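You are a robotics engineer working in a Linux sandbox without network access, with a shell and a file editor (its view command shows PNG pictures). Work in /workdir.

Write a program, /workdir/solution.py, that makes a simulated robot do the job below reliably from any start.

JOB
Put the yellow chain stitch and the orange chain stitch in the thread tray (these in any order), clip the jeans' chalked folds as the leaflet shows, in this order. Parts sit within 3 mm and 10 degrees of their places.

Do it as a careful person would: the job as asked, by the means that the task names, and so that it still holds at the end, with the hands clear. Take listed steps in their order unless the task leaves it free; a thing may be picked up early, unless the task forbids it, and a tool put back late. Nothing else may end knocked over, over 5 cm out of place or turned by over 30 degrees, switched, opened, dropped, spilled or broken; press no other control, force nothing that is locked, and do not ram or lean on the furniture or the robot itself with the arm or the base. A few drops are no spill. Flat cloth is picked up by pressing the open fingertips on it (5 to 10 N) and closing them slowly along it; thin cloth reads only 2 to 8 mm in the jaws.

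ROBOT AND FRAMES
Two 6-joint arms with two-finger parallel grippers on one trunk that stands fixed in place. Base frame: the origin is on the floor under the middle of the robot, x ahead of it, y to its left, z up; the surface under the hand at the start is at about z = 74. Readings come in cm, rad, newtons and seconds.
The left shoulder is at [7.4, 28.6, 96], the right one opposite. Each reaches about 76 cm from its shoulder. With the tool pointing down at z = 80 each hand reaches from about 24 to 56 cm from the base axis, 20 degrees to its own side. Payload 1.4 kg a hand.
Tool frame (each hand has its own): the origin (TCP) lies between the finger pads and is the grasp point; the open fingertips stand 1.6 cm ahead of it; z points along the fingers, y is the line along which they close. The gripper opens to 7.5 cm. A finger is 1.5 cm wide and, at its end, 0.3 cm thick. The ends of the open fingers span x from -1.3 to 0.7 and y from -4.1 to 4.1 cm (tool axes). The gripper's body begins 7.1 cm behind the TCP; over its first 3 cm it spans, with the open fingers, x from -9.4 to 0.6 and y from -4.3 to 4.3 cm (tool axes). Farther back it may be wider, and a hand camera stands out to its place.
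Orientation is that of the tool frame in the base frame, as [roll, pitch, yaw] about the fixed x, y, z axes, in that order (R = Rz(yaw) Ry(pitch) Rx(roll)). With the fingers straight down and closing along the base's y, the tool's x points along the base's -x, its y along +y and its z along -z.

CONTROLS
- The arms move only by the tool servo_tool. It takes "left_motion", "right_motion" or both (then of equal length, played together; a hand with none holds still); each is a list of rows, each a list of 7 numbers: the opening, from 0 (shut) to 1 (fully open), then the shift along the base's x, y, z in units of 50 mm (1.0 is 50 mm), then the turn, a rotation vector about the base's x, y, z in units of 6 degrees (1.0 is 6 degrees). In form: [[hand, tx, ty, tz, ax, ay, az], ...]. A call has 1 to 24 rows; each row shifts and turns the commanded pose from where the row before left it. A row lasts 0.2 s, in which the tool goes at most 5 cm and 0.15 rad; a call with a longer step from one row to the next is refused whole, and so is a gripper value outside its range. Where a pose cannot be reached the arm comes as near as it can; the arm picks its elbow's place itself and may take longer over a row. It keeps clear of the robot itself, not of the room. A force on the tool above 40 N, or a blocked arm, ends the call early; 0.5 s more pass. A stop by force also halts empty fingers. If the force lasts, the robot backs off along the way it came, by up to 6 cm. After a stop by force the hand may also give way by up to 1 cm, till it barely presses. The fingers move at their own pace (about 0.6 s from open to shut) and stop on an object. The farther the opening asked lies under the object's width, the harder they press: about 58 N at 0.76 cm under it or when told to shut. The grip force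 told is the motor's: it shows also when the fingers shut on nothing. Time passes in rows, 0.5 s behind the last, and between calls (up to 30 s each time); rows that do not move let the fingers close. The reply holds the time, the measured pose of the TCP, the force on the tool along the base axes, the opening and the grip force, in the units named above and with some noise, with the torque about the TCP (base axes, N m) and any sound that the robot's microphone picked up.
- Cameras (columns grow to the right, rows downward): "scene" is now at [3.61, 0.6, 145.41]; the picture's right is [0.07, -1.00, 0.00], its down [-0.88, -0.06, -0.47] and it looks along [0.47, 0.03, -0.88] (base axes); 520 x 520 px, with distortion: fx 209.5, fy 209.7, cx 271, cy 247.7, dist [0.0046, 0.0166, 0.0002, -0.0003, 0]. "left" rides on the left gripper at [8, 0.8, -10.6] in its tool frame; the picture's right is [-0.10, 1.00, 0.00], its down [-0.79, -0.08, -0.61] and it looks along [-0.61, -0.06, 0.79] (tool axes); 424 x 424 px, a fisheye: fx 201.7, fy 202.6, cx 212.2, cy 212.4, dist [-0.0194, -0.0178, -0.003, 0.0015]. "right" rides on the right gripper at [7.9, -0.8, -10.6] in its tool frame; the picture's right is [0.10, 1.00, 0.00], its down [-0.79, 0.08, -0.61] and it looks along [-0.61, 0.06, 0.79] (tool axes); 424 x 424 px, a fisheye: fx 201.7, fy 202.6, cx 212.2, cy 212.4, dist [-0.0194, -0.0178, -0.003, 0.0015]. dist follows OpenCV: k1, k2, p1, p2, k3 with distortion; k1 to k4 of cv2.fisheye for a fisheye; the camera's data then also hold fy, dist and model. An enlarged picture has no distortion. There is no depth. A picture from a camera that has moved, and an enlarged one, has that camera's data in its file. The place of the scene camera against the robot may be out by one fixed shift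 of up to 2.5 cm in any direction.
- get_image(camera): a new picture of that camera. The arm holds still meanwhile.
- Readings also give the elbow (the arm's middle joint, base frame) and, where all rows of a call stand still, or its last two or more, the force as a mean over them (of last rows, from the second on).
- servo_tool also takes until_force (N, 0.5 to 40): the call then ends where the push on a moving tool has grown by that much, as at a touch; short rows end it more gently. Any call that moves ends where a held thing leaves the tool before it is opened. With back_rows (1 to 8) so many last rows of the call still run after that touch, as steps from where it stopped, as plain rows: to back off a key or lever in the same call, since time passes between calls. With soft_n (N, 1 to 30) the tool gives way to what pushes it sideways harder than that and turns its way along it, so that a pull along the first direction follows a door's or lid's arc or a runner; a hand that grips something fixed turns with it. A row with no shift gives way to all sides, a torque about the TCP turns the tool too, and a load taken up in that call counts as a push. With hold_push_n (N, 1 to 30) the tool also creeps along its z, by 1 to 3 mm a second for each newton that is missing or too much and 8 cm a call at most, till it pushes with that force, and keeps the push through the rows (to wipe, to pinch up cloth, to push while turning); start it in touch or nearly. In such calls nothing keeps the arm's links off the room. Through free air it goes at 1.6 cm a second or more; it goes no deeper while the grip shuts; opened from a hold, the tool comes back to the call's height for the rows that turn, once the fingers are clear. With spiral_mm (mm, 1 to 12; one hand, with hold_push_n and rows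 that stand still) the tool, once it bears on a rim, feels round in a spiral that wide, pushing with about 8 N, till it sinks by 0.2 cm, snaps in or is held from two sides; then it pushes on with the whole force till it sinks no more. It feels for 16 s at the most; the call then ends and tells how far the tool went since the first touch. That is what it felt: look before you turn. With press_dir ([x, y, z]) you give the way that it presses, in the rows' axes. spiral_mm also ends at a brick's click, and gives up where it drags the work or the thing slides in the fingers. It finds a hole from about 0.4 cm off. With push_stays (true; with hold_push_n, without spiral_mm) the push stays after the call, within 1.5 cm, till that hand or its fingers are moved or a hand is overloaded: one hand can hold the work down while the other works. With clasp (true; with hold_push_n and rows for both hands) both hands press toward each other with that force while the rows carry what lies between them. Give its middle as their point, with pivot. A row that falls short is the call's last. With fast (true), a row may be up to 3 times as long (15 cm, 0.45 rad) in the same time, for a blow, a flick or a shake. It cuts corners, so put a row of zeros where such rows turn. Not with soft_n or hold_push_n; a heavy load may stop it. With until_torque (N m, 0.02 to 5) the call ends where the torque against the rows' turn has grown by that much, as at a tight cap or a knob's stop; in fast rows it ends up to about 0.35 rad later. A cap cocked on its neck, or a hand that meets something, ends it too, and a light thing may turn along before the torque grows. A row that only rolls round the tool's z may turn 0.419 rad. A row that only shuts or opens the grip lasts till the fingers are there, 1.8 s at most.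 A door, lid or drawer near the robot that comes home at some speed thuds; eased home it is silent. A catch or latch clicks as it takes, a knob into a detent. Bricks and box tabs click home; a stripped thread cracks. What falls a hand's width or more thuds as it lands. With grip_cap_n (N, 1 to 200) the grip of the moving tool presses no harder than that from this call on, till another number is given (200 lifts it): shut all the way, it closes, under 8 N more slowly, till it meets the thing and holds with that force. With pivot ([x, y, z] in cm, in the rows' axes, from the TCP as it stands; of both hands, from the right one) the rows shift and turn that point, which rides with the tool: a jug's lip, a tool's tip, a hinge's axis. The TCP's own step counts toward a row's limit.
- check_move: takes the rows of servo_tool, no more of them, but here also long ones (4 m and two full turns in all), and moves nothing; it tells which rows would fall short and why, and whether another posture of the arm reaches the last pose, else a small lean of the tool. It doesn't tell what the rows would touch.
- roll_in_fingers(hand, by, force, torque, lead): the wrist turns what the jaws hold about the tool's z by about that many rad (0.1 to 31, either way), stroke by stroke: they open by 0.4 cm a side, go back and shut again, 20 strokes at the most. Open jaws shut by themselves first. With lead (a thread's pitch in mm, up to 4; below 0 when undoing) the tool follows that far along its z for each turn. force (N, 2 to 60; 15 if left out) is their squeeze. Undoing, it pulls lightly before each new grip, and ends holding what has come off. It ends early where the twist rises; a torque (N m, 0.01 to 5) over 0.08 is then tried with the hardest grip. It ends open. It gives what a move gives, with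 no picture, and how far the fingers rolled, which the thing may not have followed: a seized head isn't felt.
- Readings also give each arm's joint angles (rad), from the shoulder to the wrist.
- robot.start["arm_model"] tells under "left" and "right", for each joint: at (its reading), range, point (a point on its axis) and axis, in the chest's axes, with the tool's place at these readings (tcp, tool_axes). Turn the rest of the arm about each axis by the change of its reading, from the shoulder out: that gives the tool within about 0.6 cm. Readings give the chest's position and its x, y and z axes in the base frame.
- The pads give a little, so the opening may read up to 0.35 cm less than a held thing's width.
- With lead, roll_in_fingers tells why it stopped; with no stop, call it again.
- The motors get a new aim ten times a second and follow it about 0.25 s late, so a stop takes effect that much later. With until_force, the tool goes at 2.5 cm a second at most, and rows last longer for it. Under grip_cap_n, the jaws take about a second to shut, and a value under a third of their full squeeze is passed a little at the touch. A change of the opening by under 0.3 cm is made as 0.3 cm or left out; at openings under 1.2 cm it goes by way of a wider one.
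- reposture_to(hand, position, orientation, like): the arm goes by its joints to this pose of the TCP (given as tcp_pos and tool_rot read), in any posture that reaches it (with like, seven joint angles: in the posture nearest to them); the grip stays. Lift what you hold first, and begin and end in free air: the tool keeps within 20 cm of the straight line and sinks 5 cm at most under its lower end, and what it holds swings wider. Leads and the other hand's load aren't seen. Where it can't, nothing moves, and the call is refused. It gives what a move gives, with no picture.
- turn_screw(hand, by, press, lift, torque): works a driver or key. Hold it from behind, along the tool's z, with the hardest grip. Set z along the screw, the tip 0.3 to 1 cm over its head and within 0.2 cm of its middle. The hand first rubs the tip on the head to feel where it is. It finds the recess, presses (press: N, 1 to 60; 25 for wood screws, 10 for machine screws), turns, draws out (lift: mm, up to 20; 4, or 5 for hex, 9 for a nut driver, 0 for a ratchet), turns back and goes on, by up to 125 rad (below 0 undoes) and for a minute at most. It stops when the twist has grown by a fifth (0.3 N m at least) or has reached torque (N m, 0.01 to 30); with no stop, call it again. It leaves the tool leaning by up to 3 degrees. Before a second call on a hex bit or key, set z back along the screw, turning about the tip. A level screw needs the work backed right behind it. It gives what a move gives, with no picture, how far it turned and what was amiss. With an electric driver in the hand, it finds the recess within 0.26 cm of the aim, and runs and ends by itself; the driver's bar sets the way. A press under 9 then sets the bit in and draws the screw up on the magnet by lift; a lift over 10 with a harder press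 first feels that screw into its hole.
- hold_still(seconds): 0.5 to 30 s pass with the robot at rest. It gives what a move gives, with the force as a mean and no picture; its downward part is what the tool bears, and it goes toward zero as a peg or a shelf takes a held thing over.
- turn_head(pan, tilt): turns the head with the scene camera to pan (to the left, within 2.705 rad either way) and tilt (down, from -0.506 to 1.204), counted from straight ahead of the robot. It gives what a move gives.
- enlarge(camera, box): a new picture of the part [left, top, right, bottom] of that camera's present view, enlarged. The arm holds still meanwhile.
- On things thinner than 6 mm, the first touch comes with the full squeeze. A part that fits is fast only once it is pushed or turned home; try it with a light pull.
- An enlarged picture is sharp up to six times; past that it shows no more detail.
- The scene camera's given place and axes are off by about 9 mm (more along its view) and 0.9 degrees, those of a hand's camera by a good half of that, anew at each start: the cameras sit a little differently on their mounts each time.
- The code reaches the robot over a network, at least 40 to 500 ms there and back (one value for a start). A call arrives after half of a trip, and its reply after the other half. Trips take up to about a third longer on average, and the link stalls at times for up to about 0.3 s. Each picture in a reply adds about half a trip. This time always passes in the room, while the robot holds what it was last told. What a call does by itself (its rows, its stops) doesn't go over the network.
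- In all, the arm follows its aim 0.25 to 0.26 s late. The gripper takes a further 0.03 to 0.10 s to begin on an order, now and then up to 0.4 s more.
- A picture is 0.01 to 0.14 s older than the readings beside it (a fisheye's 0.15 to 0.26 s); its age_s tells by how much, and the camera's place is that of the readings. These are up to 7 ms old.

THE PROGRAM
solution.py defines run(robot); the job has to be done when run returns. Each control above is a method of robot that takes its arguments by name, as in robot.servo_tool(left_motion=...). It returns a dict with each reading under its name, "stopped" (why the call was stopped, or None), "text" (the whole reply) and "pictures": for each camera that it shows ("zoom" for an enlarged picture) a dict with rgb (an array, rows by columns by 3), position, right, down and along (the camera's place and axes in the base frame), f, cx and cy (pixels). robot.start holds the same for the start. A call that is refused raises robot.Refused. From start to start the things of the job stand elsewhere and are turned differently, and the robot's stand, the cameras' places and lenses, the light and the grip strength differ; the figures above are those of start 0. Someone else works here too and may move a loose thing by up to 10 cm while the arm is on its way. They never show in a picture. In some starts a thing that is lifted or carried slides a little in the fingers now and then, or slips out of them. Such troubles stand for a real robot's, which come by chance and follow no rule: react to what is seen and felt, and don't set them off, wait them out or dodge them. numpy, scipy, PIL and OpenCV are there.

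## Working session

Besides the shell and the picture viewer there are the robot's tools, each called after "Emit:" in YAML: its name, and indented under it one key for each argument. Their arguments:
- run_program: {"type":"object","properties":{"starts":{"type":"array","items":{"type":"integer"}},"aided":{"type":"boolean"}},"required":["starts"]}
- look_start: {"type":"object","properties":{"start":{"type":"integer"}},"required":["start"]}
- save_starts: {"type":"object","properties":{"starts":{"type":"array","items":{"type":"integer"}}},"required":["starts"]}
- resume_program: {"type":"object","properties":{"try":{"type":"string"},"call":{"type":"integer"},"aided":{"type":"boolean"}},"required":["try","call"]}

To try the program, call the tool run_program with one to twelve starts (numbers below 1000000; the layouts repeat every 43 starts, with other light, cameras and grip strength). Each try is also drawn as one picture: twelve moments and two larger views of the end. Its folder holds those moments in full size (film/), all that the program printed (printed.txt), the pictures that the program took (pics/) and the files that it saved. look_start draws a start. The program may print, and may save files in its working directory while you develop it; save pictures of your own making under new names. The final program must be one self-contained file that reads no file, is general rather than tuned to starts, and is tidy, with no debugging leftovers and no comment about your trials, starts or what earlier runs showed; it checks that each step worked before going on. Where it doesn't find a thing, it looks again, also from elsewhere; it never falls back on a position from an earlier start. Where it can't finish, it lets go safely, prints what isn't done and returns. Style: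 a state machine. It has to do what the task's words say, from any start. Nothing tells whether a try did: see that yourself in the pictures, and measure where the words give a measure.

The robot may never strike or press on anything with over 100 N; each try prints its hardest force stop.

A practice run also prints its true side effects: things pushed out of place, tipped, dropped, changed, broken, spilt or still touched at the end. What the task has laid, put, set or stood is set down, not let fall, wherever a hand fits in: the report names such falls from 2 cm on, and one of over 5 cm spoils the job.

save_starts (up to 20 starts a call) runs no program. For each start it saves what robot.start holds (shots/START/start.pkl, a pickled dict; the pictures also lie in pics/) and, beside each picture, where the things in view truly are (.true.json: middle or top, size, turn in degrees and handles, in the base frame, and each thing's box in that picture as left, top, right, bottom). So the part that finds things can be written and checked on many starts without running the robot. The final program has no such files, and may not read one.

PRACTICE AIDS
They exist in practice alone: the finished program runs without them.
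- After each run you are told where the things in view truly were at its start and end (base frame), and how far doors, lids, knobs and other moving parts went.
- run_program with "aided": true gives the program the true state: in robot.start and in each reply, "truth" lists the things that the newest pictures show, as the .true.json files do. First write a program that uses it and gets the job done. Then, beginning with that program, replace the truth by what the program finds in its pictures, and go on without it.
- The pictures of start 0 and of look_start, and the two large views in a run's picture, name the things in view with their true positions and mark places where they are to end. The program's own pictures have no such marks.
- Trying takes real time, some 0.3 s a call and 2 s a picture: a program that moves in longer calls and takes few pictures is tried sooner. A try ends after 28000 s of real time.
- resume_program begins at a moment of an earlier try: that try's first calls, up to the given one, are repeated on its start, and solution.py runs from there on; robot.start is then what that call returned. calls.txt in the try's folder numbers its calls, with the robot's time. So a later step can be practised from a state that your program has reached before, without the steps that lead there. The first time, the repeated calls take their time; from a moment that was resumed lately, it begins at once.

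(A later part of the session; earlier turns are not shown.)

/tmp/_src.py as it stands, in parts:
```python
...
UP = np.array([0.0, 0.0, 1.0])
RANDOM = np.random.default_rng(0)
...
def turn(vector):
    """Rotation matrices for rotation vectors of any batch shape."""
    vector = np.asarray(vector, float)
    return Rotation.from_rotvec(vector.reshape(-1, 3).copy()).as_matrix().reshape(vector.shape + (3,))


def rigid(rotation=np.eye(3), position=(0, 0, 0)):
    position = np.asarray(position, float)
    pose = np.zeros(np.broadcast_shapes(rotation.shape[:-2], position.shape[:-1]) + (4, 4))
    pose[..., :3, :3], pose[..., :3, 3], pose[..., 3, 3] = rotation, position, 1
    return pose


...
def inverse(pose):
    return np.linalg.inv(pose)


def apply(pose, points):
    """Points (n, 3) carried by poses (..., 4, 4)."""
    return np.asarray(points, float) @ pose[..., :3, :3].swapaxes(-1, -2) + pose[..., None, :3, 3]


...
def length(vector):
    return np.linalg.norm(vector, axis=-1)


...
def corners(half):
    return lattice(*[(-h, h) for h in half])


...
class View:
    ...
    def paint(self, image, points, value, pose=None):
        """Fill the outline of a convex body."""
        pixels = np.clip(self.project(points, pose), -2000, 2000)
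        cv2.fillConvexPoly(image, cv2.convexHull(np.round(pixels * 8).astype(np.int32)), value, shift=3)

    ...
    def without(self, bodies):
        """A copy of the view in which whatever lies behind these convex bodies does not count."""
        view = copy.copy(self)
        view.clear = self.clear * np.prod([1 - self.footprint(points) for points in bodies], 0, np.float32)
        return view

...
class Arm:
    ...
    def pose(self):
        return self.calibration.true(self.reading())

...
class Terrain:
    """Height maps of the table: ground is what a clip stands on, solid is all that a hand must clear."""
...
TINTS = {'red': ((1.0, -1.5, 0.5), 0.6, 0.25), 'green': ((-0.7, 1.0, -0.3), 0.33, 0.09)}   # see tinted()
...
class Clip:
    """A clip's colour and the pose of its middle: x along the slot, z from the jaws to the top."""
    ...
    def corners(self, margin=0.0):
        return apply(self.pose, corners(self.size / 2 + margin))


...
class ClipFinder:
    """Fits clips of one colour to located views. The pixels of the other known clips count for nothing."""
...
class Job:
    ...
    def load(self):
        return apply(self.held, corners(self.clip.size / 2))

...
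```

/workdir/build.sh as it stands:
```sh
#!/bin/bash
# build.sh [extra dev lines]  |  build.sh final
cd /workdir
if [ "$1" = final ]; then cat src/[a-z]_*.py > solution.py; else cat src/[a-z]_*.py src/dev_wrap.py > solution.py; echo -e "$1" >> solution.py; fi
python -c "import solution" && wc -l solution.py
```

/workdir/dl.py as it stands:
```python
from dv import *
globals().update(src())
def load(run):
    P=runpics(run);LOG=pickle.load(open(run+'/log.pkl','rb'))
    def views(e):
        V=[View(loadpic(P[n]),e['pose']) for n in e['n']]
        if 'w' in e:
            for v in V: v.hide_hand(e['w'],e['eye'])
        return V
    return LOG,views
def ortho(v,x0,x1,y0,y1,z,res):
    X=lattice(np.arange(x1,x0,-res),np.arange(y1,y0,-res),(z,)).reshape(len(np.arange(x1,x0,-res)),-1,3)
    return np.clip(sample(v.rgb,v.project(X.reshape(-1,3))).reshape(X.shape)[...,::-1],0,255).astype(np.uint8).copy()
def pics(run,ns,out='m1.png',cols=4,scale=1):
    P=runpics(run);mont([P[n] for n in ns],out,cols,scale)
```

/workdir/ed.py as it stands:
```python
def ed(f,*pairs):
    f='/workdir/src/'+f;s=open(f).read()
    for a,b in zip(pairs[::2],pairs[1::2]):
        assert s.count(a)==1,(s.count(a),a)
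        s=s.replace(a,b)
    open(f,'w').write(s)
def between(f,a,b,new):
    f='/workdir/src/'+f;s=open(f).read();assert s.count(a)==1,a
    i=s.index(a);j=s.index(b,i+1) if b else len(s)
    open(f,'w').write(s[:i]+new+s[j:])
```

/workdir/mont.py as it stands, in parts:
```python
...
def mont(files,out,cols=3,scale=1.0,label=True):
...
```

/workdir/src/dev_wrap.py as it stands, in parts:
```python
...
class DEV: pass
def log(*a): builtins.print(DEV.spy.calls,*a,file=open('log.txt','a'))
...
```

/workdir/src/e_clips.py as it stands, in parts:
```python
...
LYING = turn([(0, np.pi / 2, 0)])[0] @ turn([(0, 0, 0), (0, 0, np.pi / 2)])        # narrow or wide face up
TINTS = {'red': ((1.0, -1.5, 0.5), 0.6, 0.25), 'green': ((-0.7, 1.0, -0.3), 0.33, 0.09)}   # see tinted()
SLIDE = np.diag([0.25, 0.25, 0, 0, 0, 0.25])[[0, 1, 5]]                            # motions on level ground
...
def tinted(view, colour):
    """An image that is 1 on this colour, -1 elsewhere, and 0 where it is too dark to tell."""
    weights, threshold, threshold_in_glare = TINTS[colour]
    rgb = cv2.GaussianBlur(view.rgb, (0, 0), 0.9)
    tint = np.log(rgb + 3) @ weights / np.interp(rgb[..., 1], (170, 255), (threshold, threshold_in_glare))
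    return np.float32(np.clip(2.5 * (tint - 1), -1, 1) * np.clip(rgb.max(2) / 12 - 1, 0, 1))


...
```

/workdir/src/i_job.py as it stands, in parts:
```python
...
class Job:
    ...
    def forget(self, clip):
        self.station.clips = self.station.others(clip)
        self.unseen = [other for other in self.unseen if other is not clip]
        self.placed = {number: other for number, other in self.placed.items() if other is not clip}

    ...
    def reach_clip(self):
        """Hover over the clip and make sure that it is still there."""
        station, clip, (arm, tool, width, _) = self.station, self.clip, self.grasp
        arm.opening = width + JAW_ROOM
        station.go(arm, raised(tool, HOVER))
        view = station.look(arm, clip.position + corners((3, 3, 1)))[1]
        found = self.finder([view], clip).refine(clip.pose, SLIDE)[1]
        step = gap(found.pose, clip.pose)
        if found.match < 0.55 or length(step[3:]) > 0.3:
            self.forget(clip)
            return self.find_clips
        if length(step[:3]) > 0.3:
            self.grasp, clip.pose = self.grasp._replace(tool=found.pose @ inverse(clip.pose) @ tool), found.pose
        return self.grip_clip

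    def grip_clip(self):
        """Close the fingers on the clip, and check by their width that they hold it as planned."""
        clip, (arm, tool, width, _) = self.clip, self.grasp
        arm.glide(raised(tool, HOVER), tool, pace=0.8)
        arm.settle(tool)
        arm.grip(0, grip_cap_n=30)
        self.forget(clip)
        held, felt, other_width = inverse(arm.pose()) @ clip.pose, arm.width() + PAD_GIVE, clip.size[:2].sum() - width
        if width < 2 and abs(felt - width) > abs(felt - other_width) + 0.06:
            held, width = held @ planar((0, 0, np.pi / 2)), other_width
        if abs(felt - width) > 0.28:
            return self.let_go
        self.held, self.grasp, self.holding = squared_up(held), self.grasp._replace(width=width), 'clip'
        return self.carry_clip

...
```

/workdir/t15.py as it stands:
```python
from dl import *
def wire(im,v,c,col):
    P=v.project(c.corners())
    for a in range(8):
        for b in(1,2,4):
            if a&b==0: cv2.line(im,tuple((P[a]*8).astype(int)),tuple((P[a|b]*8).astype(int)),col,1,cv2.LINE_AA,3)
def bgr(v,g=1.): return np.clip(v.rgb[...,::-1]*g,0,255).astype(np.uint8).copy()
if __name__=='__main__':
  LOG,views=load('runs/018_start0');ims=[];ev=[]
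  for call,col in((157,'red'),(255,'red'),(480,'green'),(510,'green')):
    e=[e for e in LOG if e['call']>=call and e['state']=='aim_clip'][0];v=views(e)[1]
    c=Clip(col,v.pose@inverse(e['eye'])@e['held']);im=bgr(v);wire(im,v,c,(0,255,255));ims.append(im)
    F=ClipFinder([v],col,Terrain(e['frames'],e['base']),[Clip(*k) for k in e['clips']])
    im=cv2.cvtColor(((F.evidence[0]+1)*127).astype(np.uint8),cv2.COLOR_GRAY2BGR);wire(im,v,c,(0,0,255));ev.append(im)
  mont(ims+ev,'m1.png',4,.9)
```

```bash
cd /workdir && for s in 1 2 3 6; do echo == $s; grep -E "held|CHECK" runs/022_start$s/log.txt | cut -c1-200 | head -40; done | head -120
```

```text
== 1
162   held [0.59 0.   2.22] change [ 0.    0.18  0.01  0.26 -0.    0.  ] red [ 0.08 11.71 82.26] S89/1 m0.91 TRUE [ 0.1 11.7 82.3] yaw 90 tilt 1
172   held [0.65 0.   2.32] change [ 0.   -0.01 -0.12 -1.23  0.01 -0.  ] red [-0.01 12.02 80.54] S89/2 m0.92 TRUE [ 0.  12.  80.7] yaw 90 tilt 1
188   CHECK red [-0.01 12.06 79.94] S88/4 m0.94 placed 1 TRUE [ 0.  12.1 80. ] yaw 90 tilt 0
200   held [0.21 0.   2.  ] change [-0.    0.13  0.09  1.49  0.01  0.  ] red [ 0.1   7.94 82.57] S91/1 m0.93 TRUE [ 0.1  8.  82.6] yaw 90 tilt 2
207   held [0.2  0.   1.96] change [ 0.   -0.01  0.04 -0.64 -0.01 -0.  ] red [-0.06  7.83 80.64] S91/0 m0.92 TRUE [-0.1  7.9 80.7] yaw 90 tilt 2
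222   CHECK red [-0.03  7.71 79.93] S92/1 m0.96 placed 2 TRUE [ 0.   7.7 80. ] yaw 91 tilt 0
234   held [ 0.37 -0.    2.06] change [-0.   -0.04  0.06 -0.45  0.   -0.  ] red [ 0.03  3.14 82.49] S90/1 m0.96 TRUE [ 0.   3.2 82.5] yaw 90 tilt 2
246   held [ 0.4  -0.    2.11] change [ 0.   -0.01 -0.06  0.18  0.    0.  ] red [-0.04  3.66 80.33] S90/0 m0.96 TRUE [ 0.   3.7 80.4] yaw 90 tilt 2
261   CHECK red [ 0.01  3.64 79.94] S90/0 m0.98 placed 3 TRUE [ 0.   3.7 80. ] yaw 90 tilt 0
273   held [0.25 0.   2.  ] change [ 0.    0.11  0.06  0.82 -0.   -0.  ] red [-0.09 -0.57 82.24] S90/1 m0.95 TRUE [-0.1 -0.5 82.3] yaw 90 tilt 0
281   held [ 0.23 -0.    1.98] change [ 0.    0.01  0.02  0.03 -0.    0.  ] red [-0.04 -0.54 80.67] S90/1 m0.95 TRUE [ 0.  -0.5 80.7] yaw 91 tilt 0
296   CHECK red [ 0.   -0.54 79.98] S89/0 m0.98 placed 4 TRUE [ 0.  -0.5 80. ] yaw 91 tilt 0
311   held [0.21 0.   1.81] change [-0.    0.11  0.23  0.67 -0.    0.  ] red [ 0.17 -4.51 82.36] S90/0 m0.96 TRUE [ 0.2 -4.4 82.4] yaw 90 tilt 2
322   held [0.15 0.   1.86] change [-0.    0.08 -0.02  0.36  0.    0.  ] red [-0.09 -4.74 80.68] S90/0 m0.93 TRUE [ 0.  -4.7 80.7] yaw 90 tilt 2
339   CHECK red [ 0.   -4.84 79.98] S89/0 m0.98 placed 5 TRUE [ 0.  -4.8 80. ] yaw 90 tilt 0
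354   held [0.27 0.   1.71] change [ 0.01  0.    0.07 -0.06  0.11 -0.  ] green [-11.28   0.86  80.43] S30/0 m0.96 TRUE [-11.3   0.9  80.5] yaw 32 tilt 0
360   held [0.26 0.   1.71] change [ 0.01  0.01  0.    0.03 -0.04  0.  ] green [-11.5    0.93  80.1 ] S31/0 m0.98 TRUE [-11.6   0.9  80.2] yaw 32 tilt 0
375   CHECK green [-11.46   1.02  79.44] S30/2 m0.96 placed 5 TRUE [-11.5   1.   79.5] yaw 32 tilt 0
390   held [-0.28  0.    1.61] change [ 0.    0.06 -0.   -0.08  0.   -0.  ] green [ 7.36 12.21 81.34] S-91/1 m0.83 TRUE [ 7.4 12.2 81.4] yaw -90 tilt 1
398   held [-0.28  0.    1.61] change [ 0.    0.    0.   -0.42  0.   -0.  ] green [ 7.79 12.2  80.07] S-91/1 m0.83 TRUE [ 7.8 12.2 80.2] yaw -90 tilt 2
413   CHECK green [ 7.79 12.15 79.54] S-86/2 m0.89 placed 6 TRUE [ 7.8 12.1 79.5] yaw -90 tilt 0
425   held [ 0.38 -0.    1.62] change [ 0.04 -0.    0.03  0.    0.82  0.01] green [ 7.96  7.28 81.52] S90/0 m0.97 TRUE [ 7.9  7.3 81.6] yaw 90 tilt 1
432   held [ 0.38 -0.    1.6 ] change [-0.01 -0.    0.01  0.    0.86  0.01] green [ 7.81  7.3  79.92] S90/1 m0.98 TRUE [ 7.7  7.3 80. ] yaw 90 tilt 1
448   CHECK green [ 7.84  7.26 79.44] S91/2 m0.95 placed 7 TRUE [ 7.8  7.3 79.5] yaw 90 tilt 0
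461   held [-0.04 -0.    1.69] change [ 0.    0.23 -0.03  0.8  -0.    0.  ] green [-7.66 12.45 81.56] S90/1 m0.95 TRUE [-7.7 12.5 81.6] yaw -90 tilt 1
471   held [-0.09 -0.    1.74] change [-0.    0.06 -0.03 -0.08 -0.   -0.  ] green [-7.84 12.33 79.89] S90/1 m0.97 TRUE [-7.8 12.3 80. ] yaw -90 tilt 1
486   CHECK green [-7.75 12.42 79.4 ] S88/1 m0.88 placed 7 TRUE [-7.8 12.4 79.5] yaw -90 tilt 0
498   held [0.27 0.   1.48] change [ 0.   -0.01  0.03  0.21 -0.   -0.  ] green [-7.89 12.03 81.45] S90/0 m0.94 TRUE [-7.9 12.1 81.6] yaw -89 tilt 1
505   held [0.29 0.   1.53] change [-0.    0.01 -0.06 -0.16  0.    0.  ] green [-7.81 12.04 80.16] S90/0 m0.94 TRUE [-7.9 12.1 80.3] yaw -89 tilt 1
522   CHECK green [-7.73 12.14 79.46] S89/2 m0.91 placed 8 TRUE [-7.8 12.1 79.5] yaw -90 tilt 0
534   held [-0.44 -0.    1.85] change [-0.04  0.02 -0.03 -0.03 -0.05  0.  ] green [-11.75   1.48  80.08] S60/0 m0.17 TRUE [-11.7   1.5  79.9] yaw 60 tilt 1
541   held [-0.45 -0.    1.86] change [-0.    0.   -0.02 -0.   -0.01  0.  ] green [-11.5    1.04  80.1 ] S60/1 m0.17 TRUE [-11.5   1.1  80. ] yaw 60 tilt 1
557   CHECK green [-11.27   0.85  79.51] S61/1 m0.80 placed 8 TRUE [-11.3   0.9  79.5] yaw 60 tilt 0
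569   held [0.21 0.   1.59] change [-0.    0.08  0.03  0.62  0.    0.  ] green [-7.65  7.41 81.5 ] S90/1 m1.00 TRUE [-7.6  7.4 81.5] yaw 91 tilt 1
576   held [0.21 0.   1.6 ] change [ 0.    0.   -0.01 -0.16 -0.   -0.  ] green [-7.85  7.3  80.07] S90/0 m1.00 TRUE [-7.8  7.4 80. ] yaw 91 tilt 1
592   CHECK green [-7.73  7.36 79.43] S90/1 m0.96 placed 9 TRUE [-7.8  7.4 79.5] yaw 91 tilt 0
== 2
160   held [ 0.26 -0.    2.11] change [ 0.    0.18  0.02  0.36 -0.    0.  ] red [ 0.   11.86 82.42] S90/0 m0.92 TRUE [ 0.  11.8 82.5] yaw 90 tilt 1
168   held [0.32 0.   2.22] change [ 0.   -0.01 -0.12 -0.46  0.   -0.  ] red [-0.01 12.01 80.56] S90/1 m0.94 TRUE [ 0.  12.  80.7] yaw 90 tilt 1
184   CHECK red [ 0.03 12.1  80.03] S90/3 m0.95 placed 1 TRUE [ 0.  12.1 80. ] yaw 90 tilt 0
199   held [ 0.29 -0.    2.01] change [ 0.    0.05  0.09  0.26  0.   -0.  ] red [-0.17  8.02 82.37] S90/1 m0.96 TRUE [-0.2  8.  82.4] yaw 90 tilt 0
208   held [ 0.3  -0.    2.03] change [ 0.   -0.01 -0.01 -0.41 -0.    0.  ] red [-0.03  7.91 80.64] S90/1 m0.94 TRUE [ 0.   7.9 80.7] yaw 90 tilt 0
225   CHECK red [-0.04  7.79 80.  ] S91/1 m0.97 placed 2 TRUE [ 0.   7.8 80. ] yaw 90 tilt 0
238   held [0.2  0.   2.01] change [-0.    0.1   0.06  0.96 -0.    0.01] red [ 0.01  3.61 82.61] S90/1 m0.97 TRUE [ 0.   3.6 82.6] yaw 90 tilt 1
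246   held [0.21 0.   2.09] change [ 0.    0.02 -0.08 -0.18 -0.   -0.  ] red [-0.03  3.64 80.46] S90/1 m0.96 TRUE [ 0.   3.7 80.5] yaw 90 tilt 1
261   CHECK red [ 0.04  3.7  79.98] S89/0 m0.98 placed 3 TRUE [ 0.   3.7 80. ] yaw 90 tilt 0
276   held [ 0.59 -0.    2.53] change [ 0.    0.11 -0.12  0.92 -0.    0.01] red [ 0.24 -0.45 82.4 ] S90/1 m0.98 TRUE [ 0.3 -0.5 82.2] yaw 90 tilt 1
287   held [ 0.65 -0.    2.69] change [ 0.   -0.01 -0.17 -0.04 -0.   -0.  ] red [-0.05 -0.66 80.45] S90/1 m0.98 TRUE [ 0.  -0.7 80.3] yaw 91 tilt 1
301   CHECK red [-0.   -0.57 80.01] S89/1 m0.97 placed 4 TRUE [ 0.  -0.6 80. ] yaw 91 tilt 0
308    !! stopped in row 4 (right hand): the held thing left the tool; the commanded pose is now the measured one ['stopped in row 4 (right hand): the held thing left the tool; the commanded pose is n
308   EXC Blocked('stopped in row 4 (right hand): the held thing left the tool; the commanded pose is now the measured one')
330   held [-0.02 -0.    2.2 ] change [ 0.    0.15  0.08  0.29 -0.    0.  ] red [-0.13 -5.04 82.68] S89/1 m0.97 TRUE [-0.1 -5.  82.6] yaw 90 tilt 1
338   held [-0.01 -0.    2.24] change [ 0.    0.   -0.04 -0.19  0.   -0.  ] red [-0.1  -4.8  80.49] S90/1 m0.97 TRUE [ 0.  -4.8 80.5] yaw 90 tilt 1
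353   CHECK red [ 0.01 -4.76 80.02] S89/1 m0.97 placed 5 TRUE [ 0.  -4.8 80. ] yaw 90 tilt 0
365   held [0.36 0.   1.45] change [ 0.07  0.    0.1  -0.    1.52 -0.  ] green [ 7.81 11.94 80.93] S90/1 m0.98 TRUE [ 7.9 11.9 80.9] yaw -88 tilt 0
378   held [0.36 0.   1.4 ] change [-0.03 -0.    0.04 -0.    0.91 -0.  ] green [ 7.75 12.24 80.3 ] S90/2 m0.98 TRUE [ 7.8 12.2 80.3] yaw -88 tilt 0
395   CHECK green [ 7.88 12.31 79.43] S90/4 m0.89 placed 6 TRUE [ 7.8 12.3 79.5] yaw -88 tilt 0
407   held [0.23 0.   1.62] change [-0.    0.19  0.09  1.13  0.    0.  ] green [ 7.79  7.4  81.41] S-90/1 m0.98 TRUE [ 7.8  7.4 81.5] yaw -90 tilt 1
414   held [0.2  0.   1.64] change [-0.    0.04  0.   -0.01 -0.   -0.  ] green [ 7.75  7.37 79.81] S-90/1 m0.95 TRUE [ 7.8  7.4 79.9] yaw -90 tilt 1
429   CHECK green [ 7.83  7.4  79.46] S-90/0 m0.96 placed 7 TRUE [ 7.8  7.4 79.5] yaw -90 tilt 0
443   held [-0.04  0.    1.61] change [ 0.    0.18  0.    0.57 -0.    0.01] green [-7.62 12.72 81.46] S-90/1 m0.84 TRUE [-7.6 12.7 81.5] yaw 90 tilt 1
452   held [-0.07  0.    1.67] change [ 0.    0.05 -0.04 -0.45  0.   -0.01] green [-7.87 12.36 80.15] S-90/1 m0.87 TRUE [-7.9 12.3 80.3] yaw 90 tilt 1
469   CHECK green [-7.73 12.34 79.43] S-90/2 m0.90 placed 8 TRUE [-7.7 12.3 79.5] yaw 90 tilt 0
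482   held [ 0.73 -0.    1.89] change [ 0.03 -0.02 -0.03 -0.05 -0.09 -0.  ] green [ -6.15 -12.98  80.49] S60/1 m0.99 TRUE [ -6.2 -12.9  80.5] yaw -120 tilt 1
487   held [0.71 0.   1.93] change [ 0.04 -0.02 -0.   -0.03 -0.05 -0.  ] green [ -6.03 -13.04  80.  ] S60/0 m0.99 TRUE [ -6.2 -12.9  80. ] yaw -120 tilt 1
500   CHECK green [ -6.03 -12.83  79.45] S62/1 m0.96 placed 8 TRUE [ -6.1 -12.9  79.5] yaw -120 tilt 0
511   held [0.27 0.   1.62] change [ 0.   -0.03  0.05 -0.66 -0.   -0.  ] green [-7.63  7.29 81.4 ] S90/0 m0.99 TRUE [-7.6  7.3 81.4] yaw -90 tilt 0
517   held [ 0.29 -0.    1.6 ] change [ 0.   -0.02  0.02 -0.5  -0.    0.  ] green [-7.76  7.27 80.23] S90/1 m0.99 TRUE [-7.7  7.3 80.2] yaw -90 tilt 0
532   CHECK green [-7.73  7.35 79.45] S91/0 m0.97 placed 9 TRUE [-7.7  7.4 79.5] yaw -90 tilt 0
== 3
150   held [0.74 0.   2.17] change [ 0.    0.1   0.01 -0.12  0.   -0.  ] red [ 0.19 11.73 82.65] S89/1 m0.91 TRUE [ 0.2 11.8 82.7] yaw 89 tilt 1
160   held [ 0.77 -0.    2.19] change [ 0.   -0.01 -0.04 -0.68  0.   -0.01] red [-0.04 12.08 80.65] S90/1 m0.91 TRUE [-0.1 12.1 80.7] yaw 90 tilt 1
177   CHECK red [ 0.03 12.21 79.91] S89/3 m0.92 placed 0 TRUE [ 0.  12.2 80. ] yaw 90 tilt 0
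190   held [0.45 0.   2.25] change [ 0.    0.04  0.    1.07 -0.01 -0.  ] red [ 0.01 11.95 82.65] S90/1 m0.90 TRUE [ 0.  11.9 82.7] yaw 90 tilt 3
199   held [0.45 0.   2.31] change [-0.   -0.02 -0.06 -0.64  0.    0.  ] red [-0.01 11.95 80.53] S90/0 m0.93 TRUE [ 0.  11.9 80.7] yaw 90 tilt 3
216   CHECK red [-0.02 11.97 80.05] S87/4 m0.95 placed 1 TRUE [ 0. 12. 80.] yaw 90 tilt 0
229   held [0.38 0.   2.2 ] change [ 0.    0.15  0.03  0.8  -0.01 -0.  ] red [-0.11  7.7  81.88] S90/0 m0.95 TRUE [-0.1  7.8 81.9] yaw 90 tilt 1
237   held [ 0.38 -0.    2.26] change [ 0.    0.02 -0.06 -0.5   0.   -0.  ] red [-0.03  7.85 80.63] S90/0 m0.92 TRUE [ 0.   7.9 80.8] yaw 90 tilt 1
254   CHECK red [ 0.03  7.89 79.98] S89/1 m0.95 placed 2 TRUE [ 0.   7.9 80. ] yaw 90 tilt 0
266   held [0.49 0.   2.07] change [ 0.    0.06  0.07  0.31 -0.    0.  ] red [ 0.08  3.67 82.36] S90/0 m0.96 TRUE [ 0.   3.7 82.4] yaw 90 tilt 1
273   held [0.5  0.   2.17] change [ 0.    0.02 -0.1  -0.26  0.   -0.  ] red [-0.    3.61 80.54] S90/0 m0.95 TRUE [ 0.   3.6 80.7] yaw 90 tilt 1
288   CHECK red [ 0.01  3.62 79.98] S90/0 m0.97 placed 3 TRUE [ 0.   3.6 80. ] yaw 90 tilt 0
303   held [0.3  0.   2.02] change [-0.    0.02  0.04 -0.13  0.   -0.  ] red [ 0.14 -0.56 82.42] S90/0 m0.95 TRUE [ 0.1 -0.5 82.5] yaw 90 tilt 1
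311   held [0.33 0.   2.06] change [ 0.   -0.01 -0.05 -0.57  0.   -0.  ] red [-0.   -0.61 80.5 ] S90/1 m0.92 TRUE [ 0.  -0.6 80.6] yaw 90 tilt 1
328   CHECK red [ 0.02 -0.51 79.97] S89/0 m0.98 placed 4 TRUE [ 0.  -0.5 80. ] yaw 90 tilt 0
== 6
155   held [0.29 0.   2.12] change [ 0.    0.01 -0.05 -0.87  0.   -0.01] red [ 0.02 11.88 82.25] S90/2 m0.94 TRUE [ 0.  11.9 82.4] yaw 89 tilt 1
162   held [0.35 0.   2.18] change [ 0.   -0.03 -0.08 -0.39  0.   -0.  ] red [ 0.01 12.06 80.52] S90/2 m0.96 TRUE [ 0.  12.1 80.7] yaw 89 tilt 1
178   CHECK red [ 0.04 12.16 79.89] S89/2 m0.94 placed 0 TRUE [ 0.  12.2 80. ] yaw 90 tilt 0
191   held [0.48 0.   2.11] change [ 0.    0.17  0.05  1.31 -0.01  0.01] red [-0.02 11.85 82.71] S90/1 m0.94 TRUE [ 0.  11.9 82.8] yaw 90 tilt 1
199   held [0.58 0.   2.13] change [ 0.    0.09 -0.04 -0.44  0.   -0.  ] red [-0.04 11.99 80.6 ] S90/0 m0.96 TRUE [ 0.  11.9 80.7] yaw 90 tilt 1
215   CHECK red [-0.02 11.98 80.  ] S89/2 m0.95 placed 1 TRUE [ 0.  11.9 80. ] yaw 90 tilt 0
227   held [0.09 0.   2.1 ] change [-0.    0.04  0.07  0.16 -0.    0.  ] red [ 0.07  7.89 82.55] S90/1 m0.94 TRUE [ 0.   7.9 82.6] yaw 89 tilt 1
235   held [0.12 0.   2.13] change [ 0.   -0.02 -0.04  0.24 -0.    0.  ] red [-0.02  7.78 80.55] S90/0 m0.96 TRUE [ 0.   7.9 80.6] yaw 89 tilt 1
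250   CHECK red [ 0.05  7.87 79.97] S91/1 m0.98 placed 2 TRUE [ 0.   7.9 80. ] yaw 90 tilt 0
263   held [ 0.27 -0.    1.97] change [-0.   -0.03  0.14 -0.63 -0.   -0.  ] red [ 0.03  3.74 82.63] S90/1 m0.95 TRUE [ 0.   3.8 82.7] yaw 89 tilt 1
271   held [ 0.29 -0.    2.  ] change [ 0.   -0.01 -0.03  0.29  0.    0.  ] red [-0.    3.67 80.61] S90/1 m0.97 TRUE [ 0.   3.7 80.7] yaw 89 tilt 1
287   CHECK red [ 0.06  3.71 79.94] S90/0 m0.99 placed 3 TRUE [ 0.   3.8 80. ] yaw 90 tilt 0
299   held [ 0.18 -0.    2.  ] change [-0.    0.08  0.11  0.22 -0.    0.  ] red [ 0.02 -0.54 82.73] S90/0 m0.93 TRUE [ 0.  -0.5 82.7] yaw 89 tilt 1
307   held [ 0.2  -0.    2.04] change [ 0.   -0.01 -0.04  0.04  0.    0.  ] red [-0.01 -0.55 80.63] S90/0 m0.97 TRUE [ 0.  -0.5 80.7] yaw 90 tilt 1
322   CHECK red [ 0.05 -0.52 79.97] S90/0 m0.98 placed 4 TRUE [ 0.  -0.5 80. ] yaw 90 tilt 0
334   held [0.32 0.   2.06] change [ 0.   -0.01  0.09 -0.33 -0.   -0.  ] red [ 0.01 -4.81 82.63] S90/0 m0.94 TRUE [ 0.  -4.8 82.7] yaw 90 tilt 0
342   held [0.33 0.   2.12] change [-0.    0.   -0.06  0.58  0.   -0.  ] red [ 0.06 -4.78 80.5 ] S90/0 m0.95 TRUE [ 0.  -4.7 80.6] yaw 90 tilt 0
358   CHECK red [ 0.09 -4.75 79.91] S89/1 m0.98 placed 5 TRUE [ 0.1 -4.7 80. ] yaw 90 tilt 0
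371   held [0.14 0.   1.56] change [-0.    0.14 -0.    0.27  0.    0.  ] green [ 7.84 12.37 81.13] S90/0 m0.89 TRUE [ 7.8 12.4 81.3] yaw 90 tilt 0
378   held [0.11 0.   1.6 ] change [-0.    0.04 -0.03 -0.13 -0.   -0.  ] green [ 7.74 12.3  80.19] S90/0 m0.91 TRUE [ 7.7 12.3 80.4] yaw 90 tilt 0
395   CHECK green [ 7.83 12.33 79.4 ] S88/2 m0.88 placed 6 TRUE [ 7.8 12.4 79.5] yaw 90 tilt 0
407   held [0.34 0.   1.6 ] change [-0.    0.    0.03 -0.17 -0.   -0.  ] green [ 8.03  7.28 81.36] S90/0 m0.96 TRUE [ 8.   7.3 81.5] yaw 90 tilt 1
414   held [0.34 0.   1.61] change [ 0.    0.   -0.01 -0.06 -0.   -0.  ] green [ 7.8   7.3  79.94] S90/0 m0.97 TRUE [ 7.8  7.4 80. ] yaw 90 tilt 1
429   CHECK green [ 7.84  7.41 79.46] S89/1 m0.97 placed 7 TRUE [ 7.8  7.4 79.5] yaw 90 tilt 0
441   held [ 0.1  -0.    1.68] change [ 0.    0.05  0.05 -0.09  0.    0.  ] green [-7.81 12.33 81.37] S90/0 m0.36 TRUE [-7.9 12.4 81.4] yaw 91 tilt 1
448   held [ 0.11 -0.    1.66] change [-0.   -0.02  0.01  0.03  0.    0.  ] green [-7.79 12.27 80.13] S90/1 m0.39 TRUE [-7.8 12.4 80.2] yaw 91 tilt 1
465   CHECK green [-7.73 12.35 79.45] S89/2 m0.92 placed 7 TRUE [-7.8 12.4 79.5] yaw 91 tilt 0
478   held [0.07 0.   1.64] change [ 0.    0.    0.02  0.54  0.   -0.  ] green [-7.73 12.18 81.38] S90/0 m0.37 TRUE [-7.8 12.2 81.4] yaw 90 tilt 1
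485   held [0.1  0.   1.64] change [-0.    0.03 -0.    0.15  0.   -0.  ] green [-7.78 12.15 80.21] S90/0 m0.40 TRUE [-7.8 12.1 80.2] yaw 90 tilt 1
501   CHECK green [-7.72 12.06 79.48] S90/1 m0.97 placed 8 TRUE [-7.8 12.1 79.5] yaw 90 tilt 0
518   held [0.45 0.   1.55] change [-0.01 -0.01  0.09  0.37 -0.66 -0.01] green [ 11.05 -13.16  80.39] S30/1 m0.89 TRUE [ 11.1 -13.1  80.4] yaw 29 tilt 1
524   held [0.44 0.   1.55] change [ 0.    0.    0.01  0.11 -0.19 -0.  ] green [ 11.04 -13.02  80.14] S30/1 m0.89 TRUE [ 11.1 -13.   80.1] yaw 29 tilt 1
538   CHECK green [ 11.19 -12.93  79.43] S30/0 m0.94 placed 8 TRUE [ 11.2 -13.   79.5] yaw 30 tilt 0
```

```bash
cd /workdir && cat > t30.py <<'E'
from t15 import *
import sys
# held views: run call ...
ims=[];ev=[]
for run,call in zip(sys.argv[1::2],map(int,sys.argv[2::2])):
    LOG,views=load(run)
    k=[i for i,e in enumerate(LOG) if e['call']>=call and 'bodies' in e][0]
    e,h=LOG[k],LOG[k-1]
    V=[views(h)[1],views(e)[0].without(e['bodies'])]
    c=Clip(e['colour'],e['tool']@e['held'])
    sh=apply(e['tool'], corners((0.9, 1.0, 0.9)) + (0, 0, 0.3))
    F=ClipFinder([v.without([sh]) for v in V],c.colour,Terrain(e['tray']),[Clip(*q) for q in e['clips']])
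    for v,E in zip(V,F.evidence):
        im=bgr(v);wire(im,v,c,(0,255,255));ims.append(cv2.resize(im,(380,380)))
        im=cv2.cvtColor(((E+1)*127).astype(np.uint8),cv2.COLOR_GRAY2BGR);wire(im,v,c,(0,0,255));ev.append(cv2.resize(im,(380,380)))
mont(ims+ev,'m1.png',len(ims))
E
python t30.py runs/022_start1 534 runs/022_start6 441
```

```text
(no output)
```

View /workdir/m1.png

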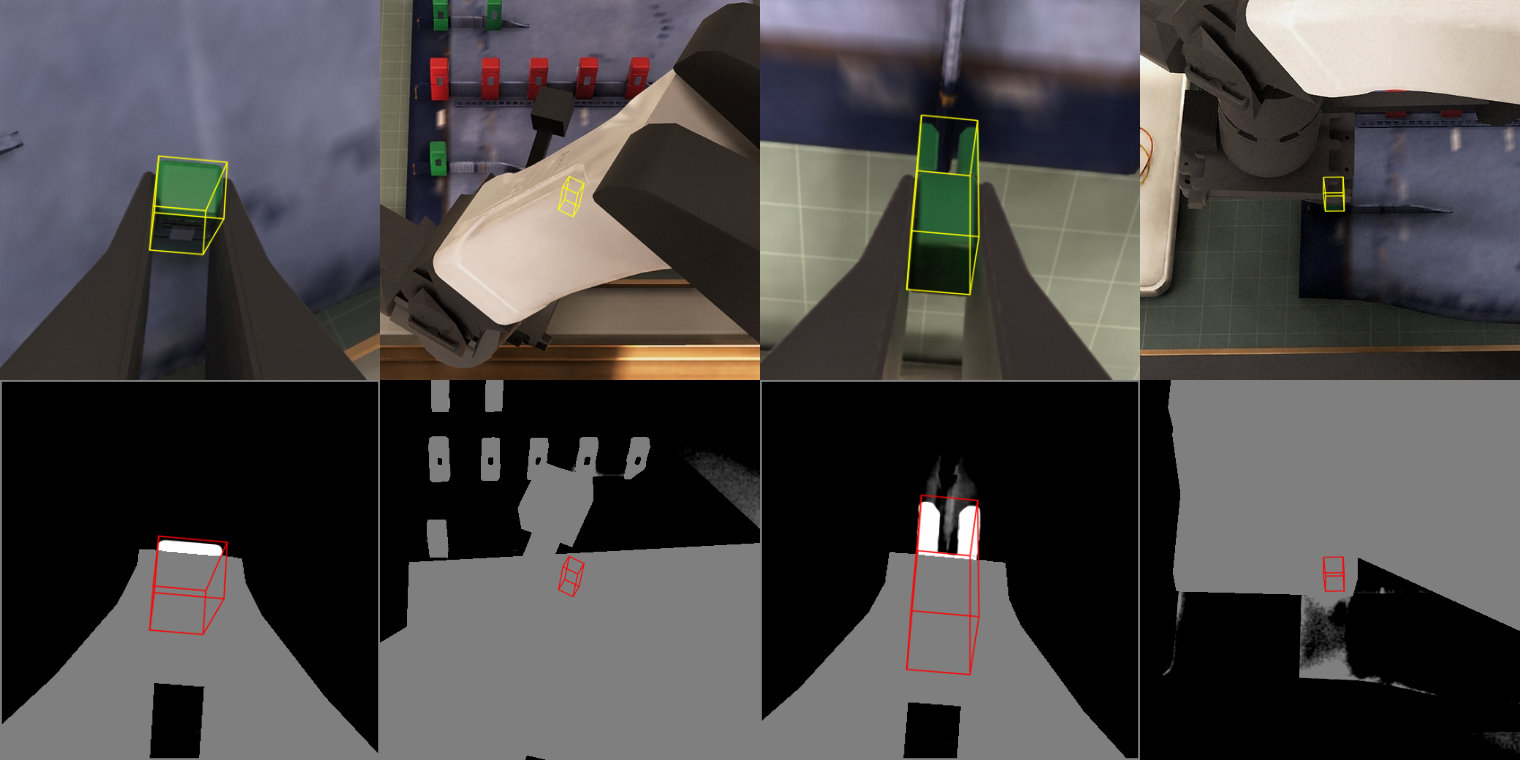

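```bash
cd /workdir && cat > t31.py <<'E'
from t15 import *
import sys
# tint statistic inside/outside true clips for zoom views
def feats(v):
    rgb=cv2.GaussianBlur(v.rgb,(0,0),.9);return rgb
P={'red':[],'green':[],'bg':[]}
for run in sys.argv[1:]:
    LOG,views=load(run)
    for e in LOG:
        if e['state'] not in('inspect_clips','reach_clip','check_clip','find_clips') or not e.get('good',True) or 'bodies' in e: continue
        for v in views(e)[1:] if 'w' in e else views(e)[:2]:
            rgb=feats(v);bg=np.ones(rgb.shape[:2],np.float32)
            for t in e['truth']:
                if 'clip' not in t['name']: continue
                col='red' if 'red' in t['name'] else 'green'
                c=Clip(col,rigid(turn(UP*np.radians(t['yaw'])),np.array(t['centre'])-e['B']))
                if length(c.position-v.pose[:3,3])>90 or apply(inverse(v.pose),[c.position])[0,2]<3: continue
                v.paint(bg,c.position+corners((2.6,2.6,2.6)),0)
                if t['tilt']>5: continue
                m=np.zeros_like(bg);v.paint(m,apply(c.pose,corners((*(c.size[:2]/2-.2),.0))+(0,0,c.size[2]/2)),1)
                px=rgb[(m>0)&(v.clear>0)]
                if len(px): P[col].append(px[RANDOM.integers(len(px),size=30)])
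            px=rgb[(bg>0)&(v.clear>0)]
            if len(px): P['bg'].append(px[RANDOM.integers(len(px),size=3000)])
P={k:np.vstack(x) for k,x in P.items()}
pickle.dump(P,open('/tmp/px.pkl','wb'))
ims=[]
for col in('red','green'):
  for ch in (1,None):
    im=np.zeros((512,500,3),np.uint8)
    for k,c in(('bg',(255,255,255)),(col,(0,0,255) if col=='red' else (0,255,0))):
        t=np.log(P[k]+3)@TINTS[col][0];b=P[k][:,1] if ch else P[k].max(1)
        H=np.histogram2d(b*2,t*300+50,(512,500),((0,512),(0,500)))[0]
        im=np.maximum(im,(np.clip(np.log1p(H)/2,0,1)[...,None]*c).astype(np.uint8))
    for t in np.arange(0,1.5,.2): im[:,int(t*300+50)]=(255,100,0)
    for b in range(0,256,50): im[b*2]=(255,100,0)
    ims.append(im)
mont(ims,'m1.png',2)
E
python t31.py runs/022_start*
```

```text
(no output)
```

View /workdir/m1.png

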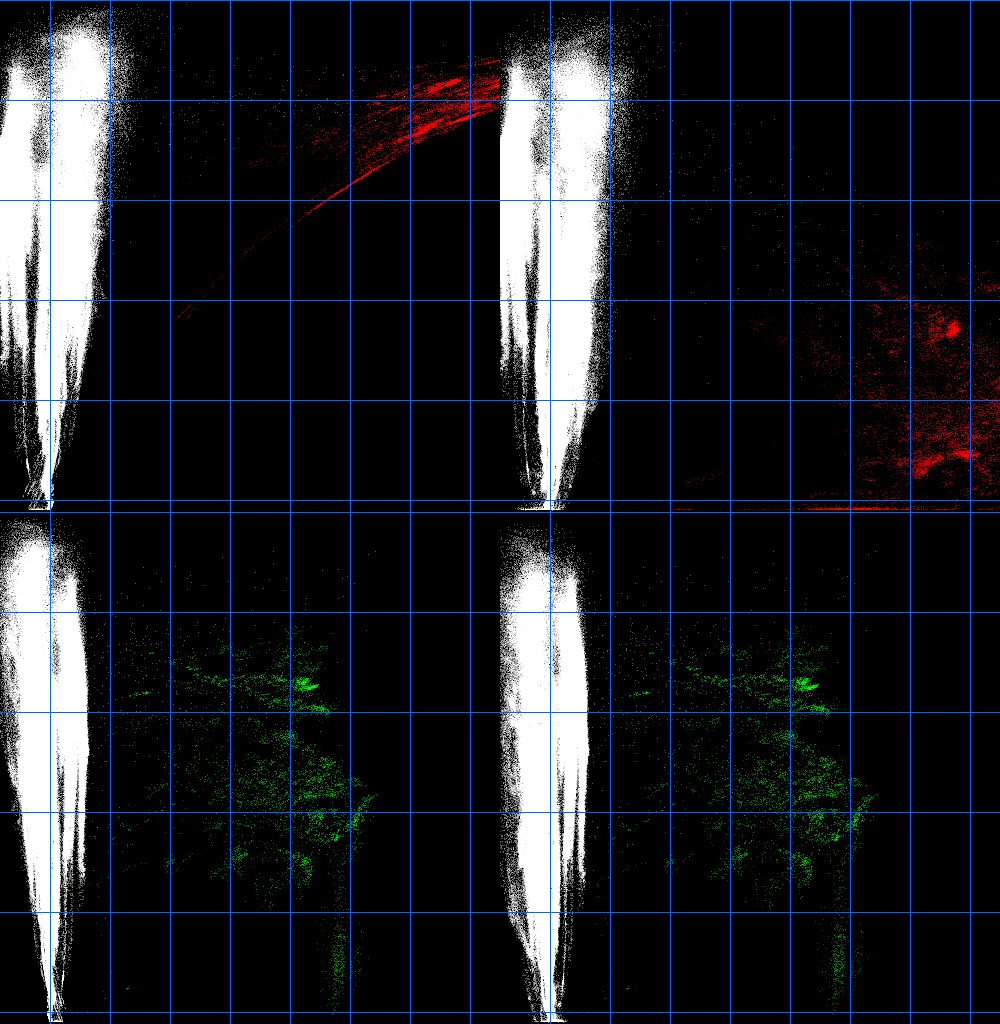

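```bash
cd /workdir && python - <<'E'
from ed import *
ed('e_clips.py',
"""TINTS = {'red': ((1.0, -1.5, 0.5), 0.6, 0.25), 'green': ((-0.7, 1.0, -0.3), 0.33, 0.09)}   # see tinted()""",
"""TINTS = {'red': ((1.0, -1.5, 0.5), (70, 200), (0.6, 0.2)),                         # see tinted()
         'green': ((-0.7, 1.0, -0.3), (170, 255), (0.33, 0.09))}""",
'''    """An image that is 1 on this colour, -1 elsewhere, and 0 where it is too dark to tell."""
    weights, threshold, threshold_in_glare = TINTS[colour]
''','''    """An image that is 1 on this colour, -1 elsewhere, and 0 where it is too dark to tell.

    Glare pales a colour, so the tint that is asked for sinks as the green channel's level rises.
    """
    weights, levels, thresholds = TINTS[colour]
''',
"np.interp(rgb[..., 1], (170, 255), (threshold, threshold_in_glare))","np.interp(rgb[..., 1], levels, thresholds)")
ed('i_job.py',
"""        if found.match < 0.55 or length(step[3:]) > 0.3:
            self.forget(clip)
            return self.find_clips
""","""        if found.match < 0.55 or length(step[3:]) > 0.3:
            seen_here_twice = length(clip.position - self.doubted) < 0.3
            if not seen_here_twice:
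                self.doubted = clip.position
                self.forget(clip)
                return self.find_clips
""")
E
grep -n "self.holding = None " src/i_job.py
```

```text
23:        self.holding = None                       # 'thread' or 'clip' while a hand holds one
```

```bash
cd /workdir && python - <<'E'
from ed import *
between('i_job.py',"        if found.match < 0.55 or length(step[3:]) > 0.3:","    def grip_clip(self):",
"""        if found.match > 0.55 and length(step[3:]) < 0.3:
            if length(step[:3]) > 0.3:
                self.grasp, clip.pose = self.grasp._replace(tool=found.pose @ inverse(clip.pose) @ tool), found.pose
        elif length(clip.position - self.doubted) > 0.3:
            self.doubted = clip.position
            self.forget(clip)
            return self.find_clips
        return self.grip_clip

""")
ed('i_job.py',"        self.holding = None                       # 'thread'","        self.doubted = np.zeros(3)                # where a clip was last missed; one found there again is trusted\n        self.holding = None                       # 'thread'")
E
cat ed.py; sed -n '/def reach_clip/,/def grip_clip/p' src/i_job.py
cat > /tmp/x.py <<'E'
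DEV.stop=lambda j,n:j.tries['get the threads into the tray']>14 or DEV.spy.calls>1200
E
./build.sh "$(cat /tmp/x.py)"
```

```text
def ed(f,*pairs):
    f='/workdir/src/'+f;s=open(f).read()
    for a,b in zip(pairs[::2],pairs[1::2]):
        assert s.count(a)==1,(s.count(a),a)
        s=s.replace(a,b)
    open(f,'w').write(s)
def between(f,a,b,new):
    f='/workdir/src/'+f;s=open(f).read();assert s.count(a)==1,a
    i=s.index(a);j=s.index(b,i+1) if b else len(s)
    open(f,'w').write(s[:i]+new+s[j:])
    def reach_clip(self):
        """Hover over the clip and make sure that it is still there."""
        station, clip, (arm, tool, width, _) = self.station, self.clip, self.grasp
        arm.opening = width + JAW_ROOM
        station.go(arm, raised(tool, HOVER))
        view = station.look(arm, clip.position + corners((3, 3, 1)))[1]
        found = self.finder([view], clip).refine(clip.pose, SLIDE)[1]
        step = gap(found.pose, clip.pose)
        if found.match > 0.55 and length(step[3:]) < 0.3:
            if length(step[:3]) > 0.3:
                self.grasp, clip.pose = self.grasp._replace(tool=found.pose @ inverse(clip.pose) @ tool), found.pose
        elif length(clip.position - self.doubted) > 0.3:
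            self.doubted = clip.position
            self.forget(clip)
            return self.find_clips
        return self.grip_clip

    def grip_clip(self):
1795 solution.py
```

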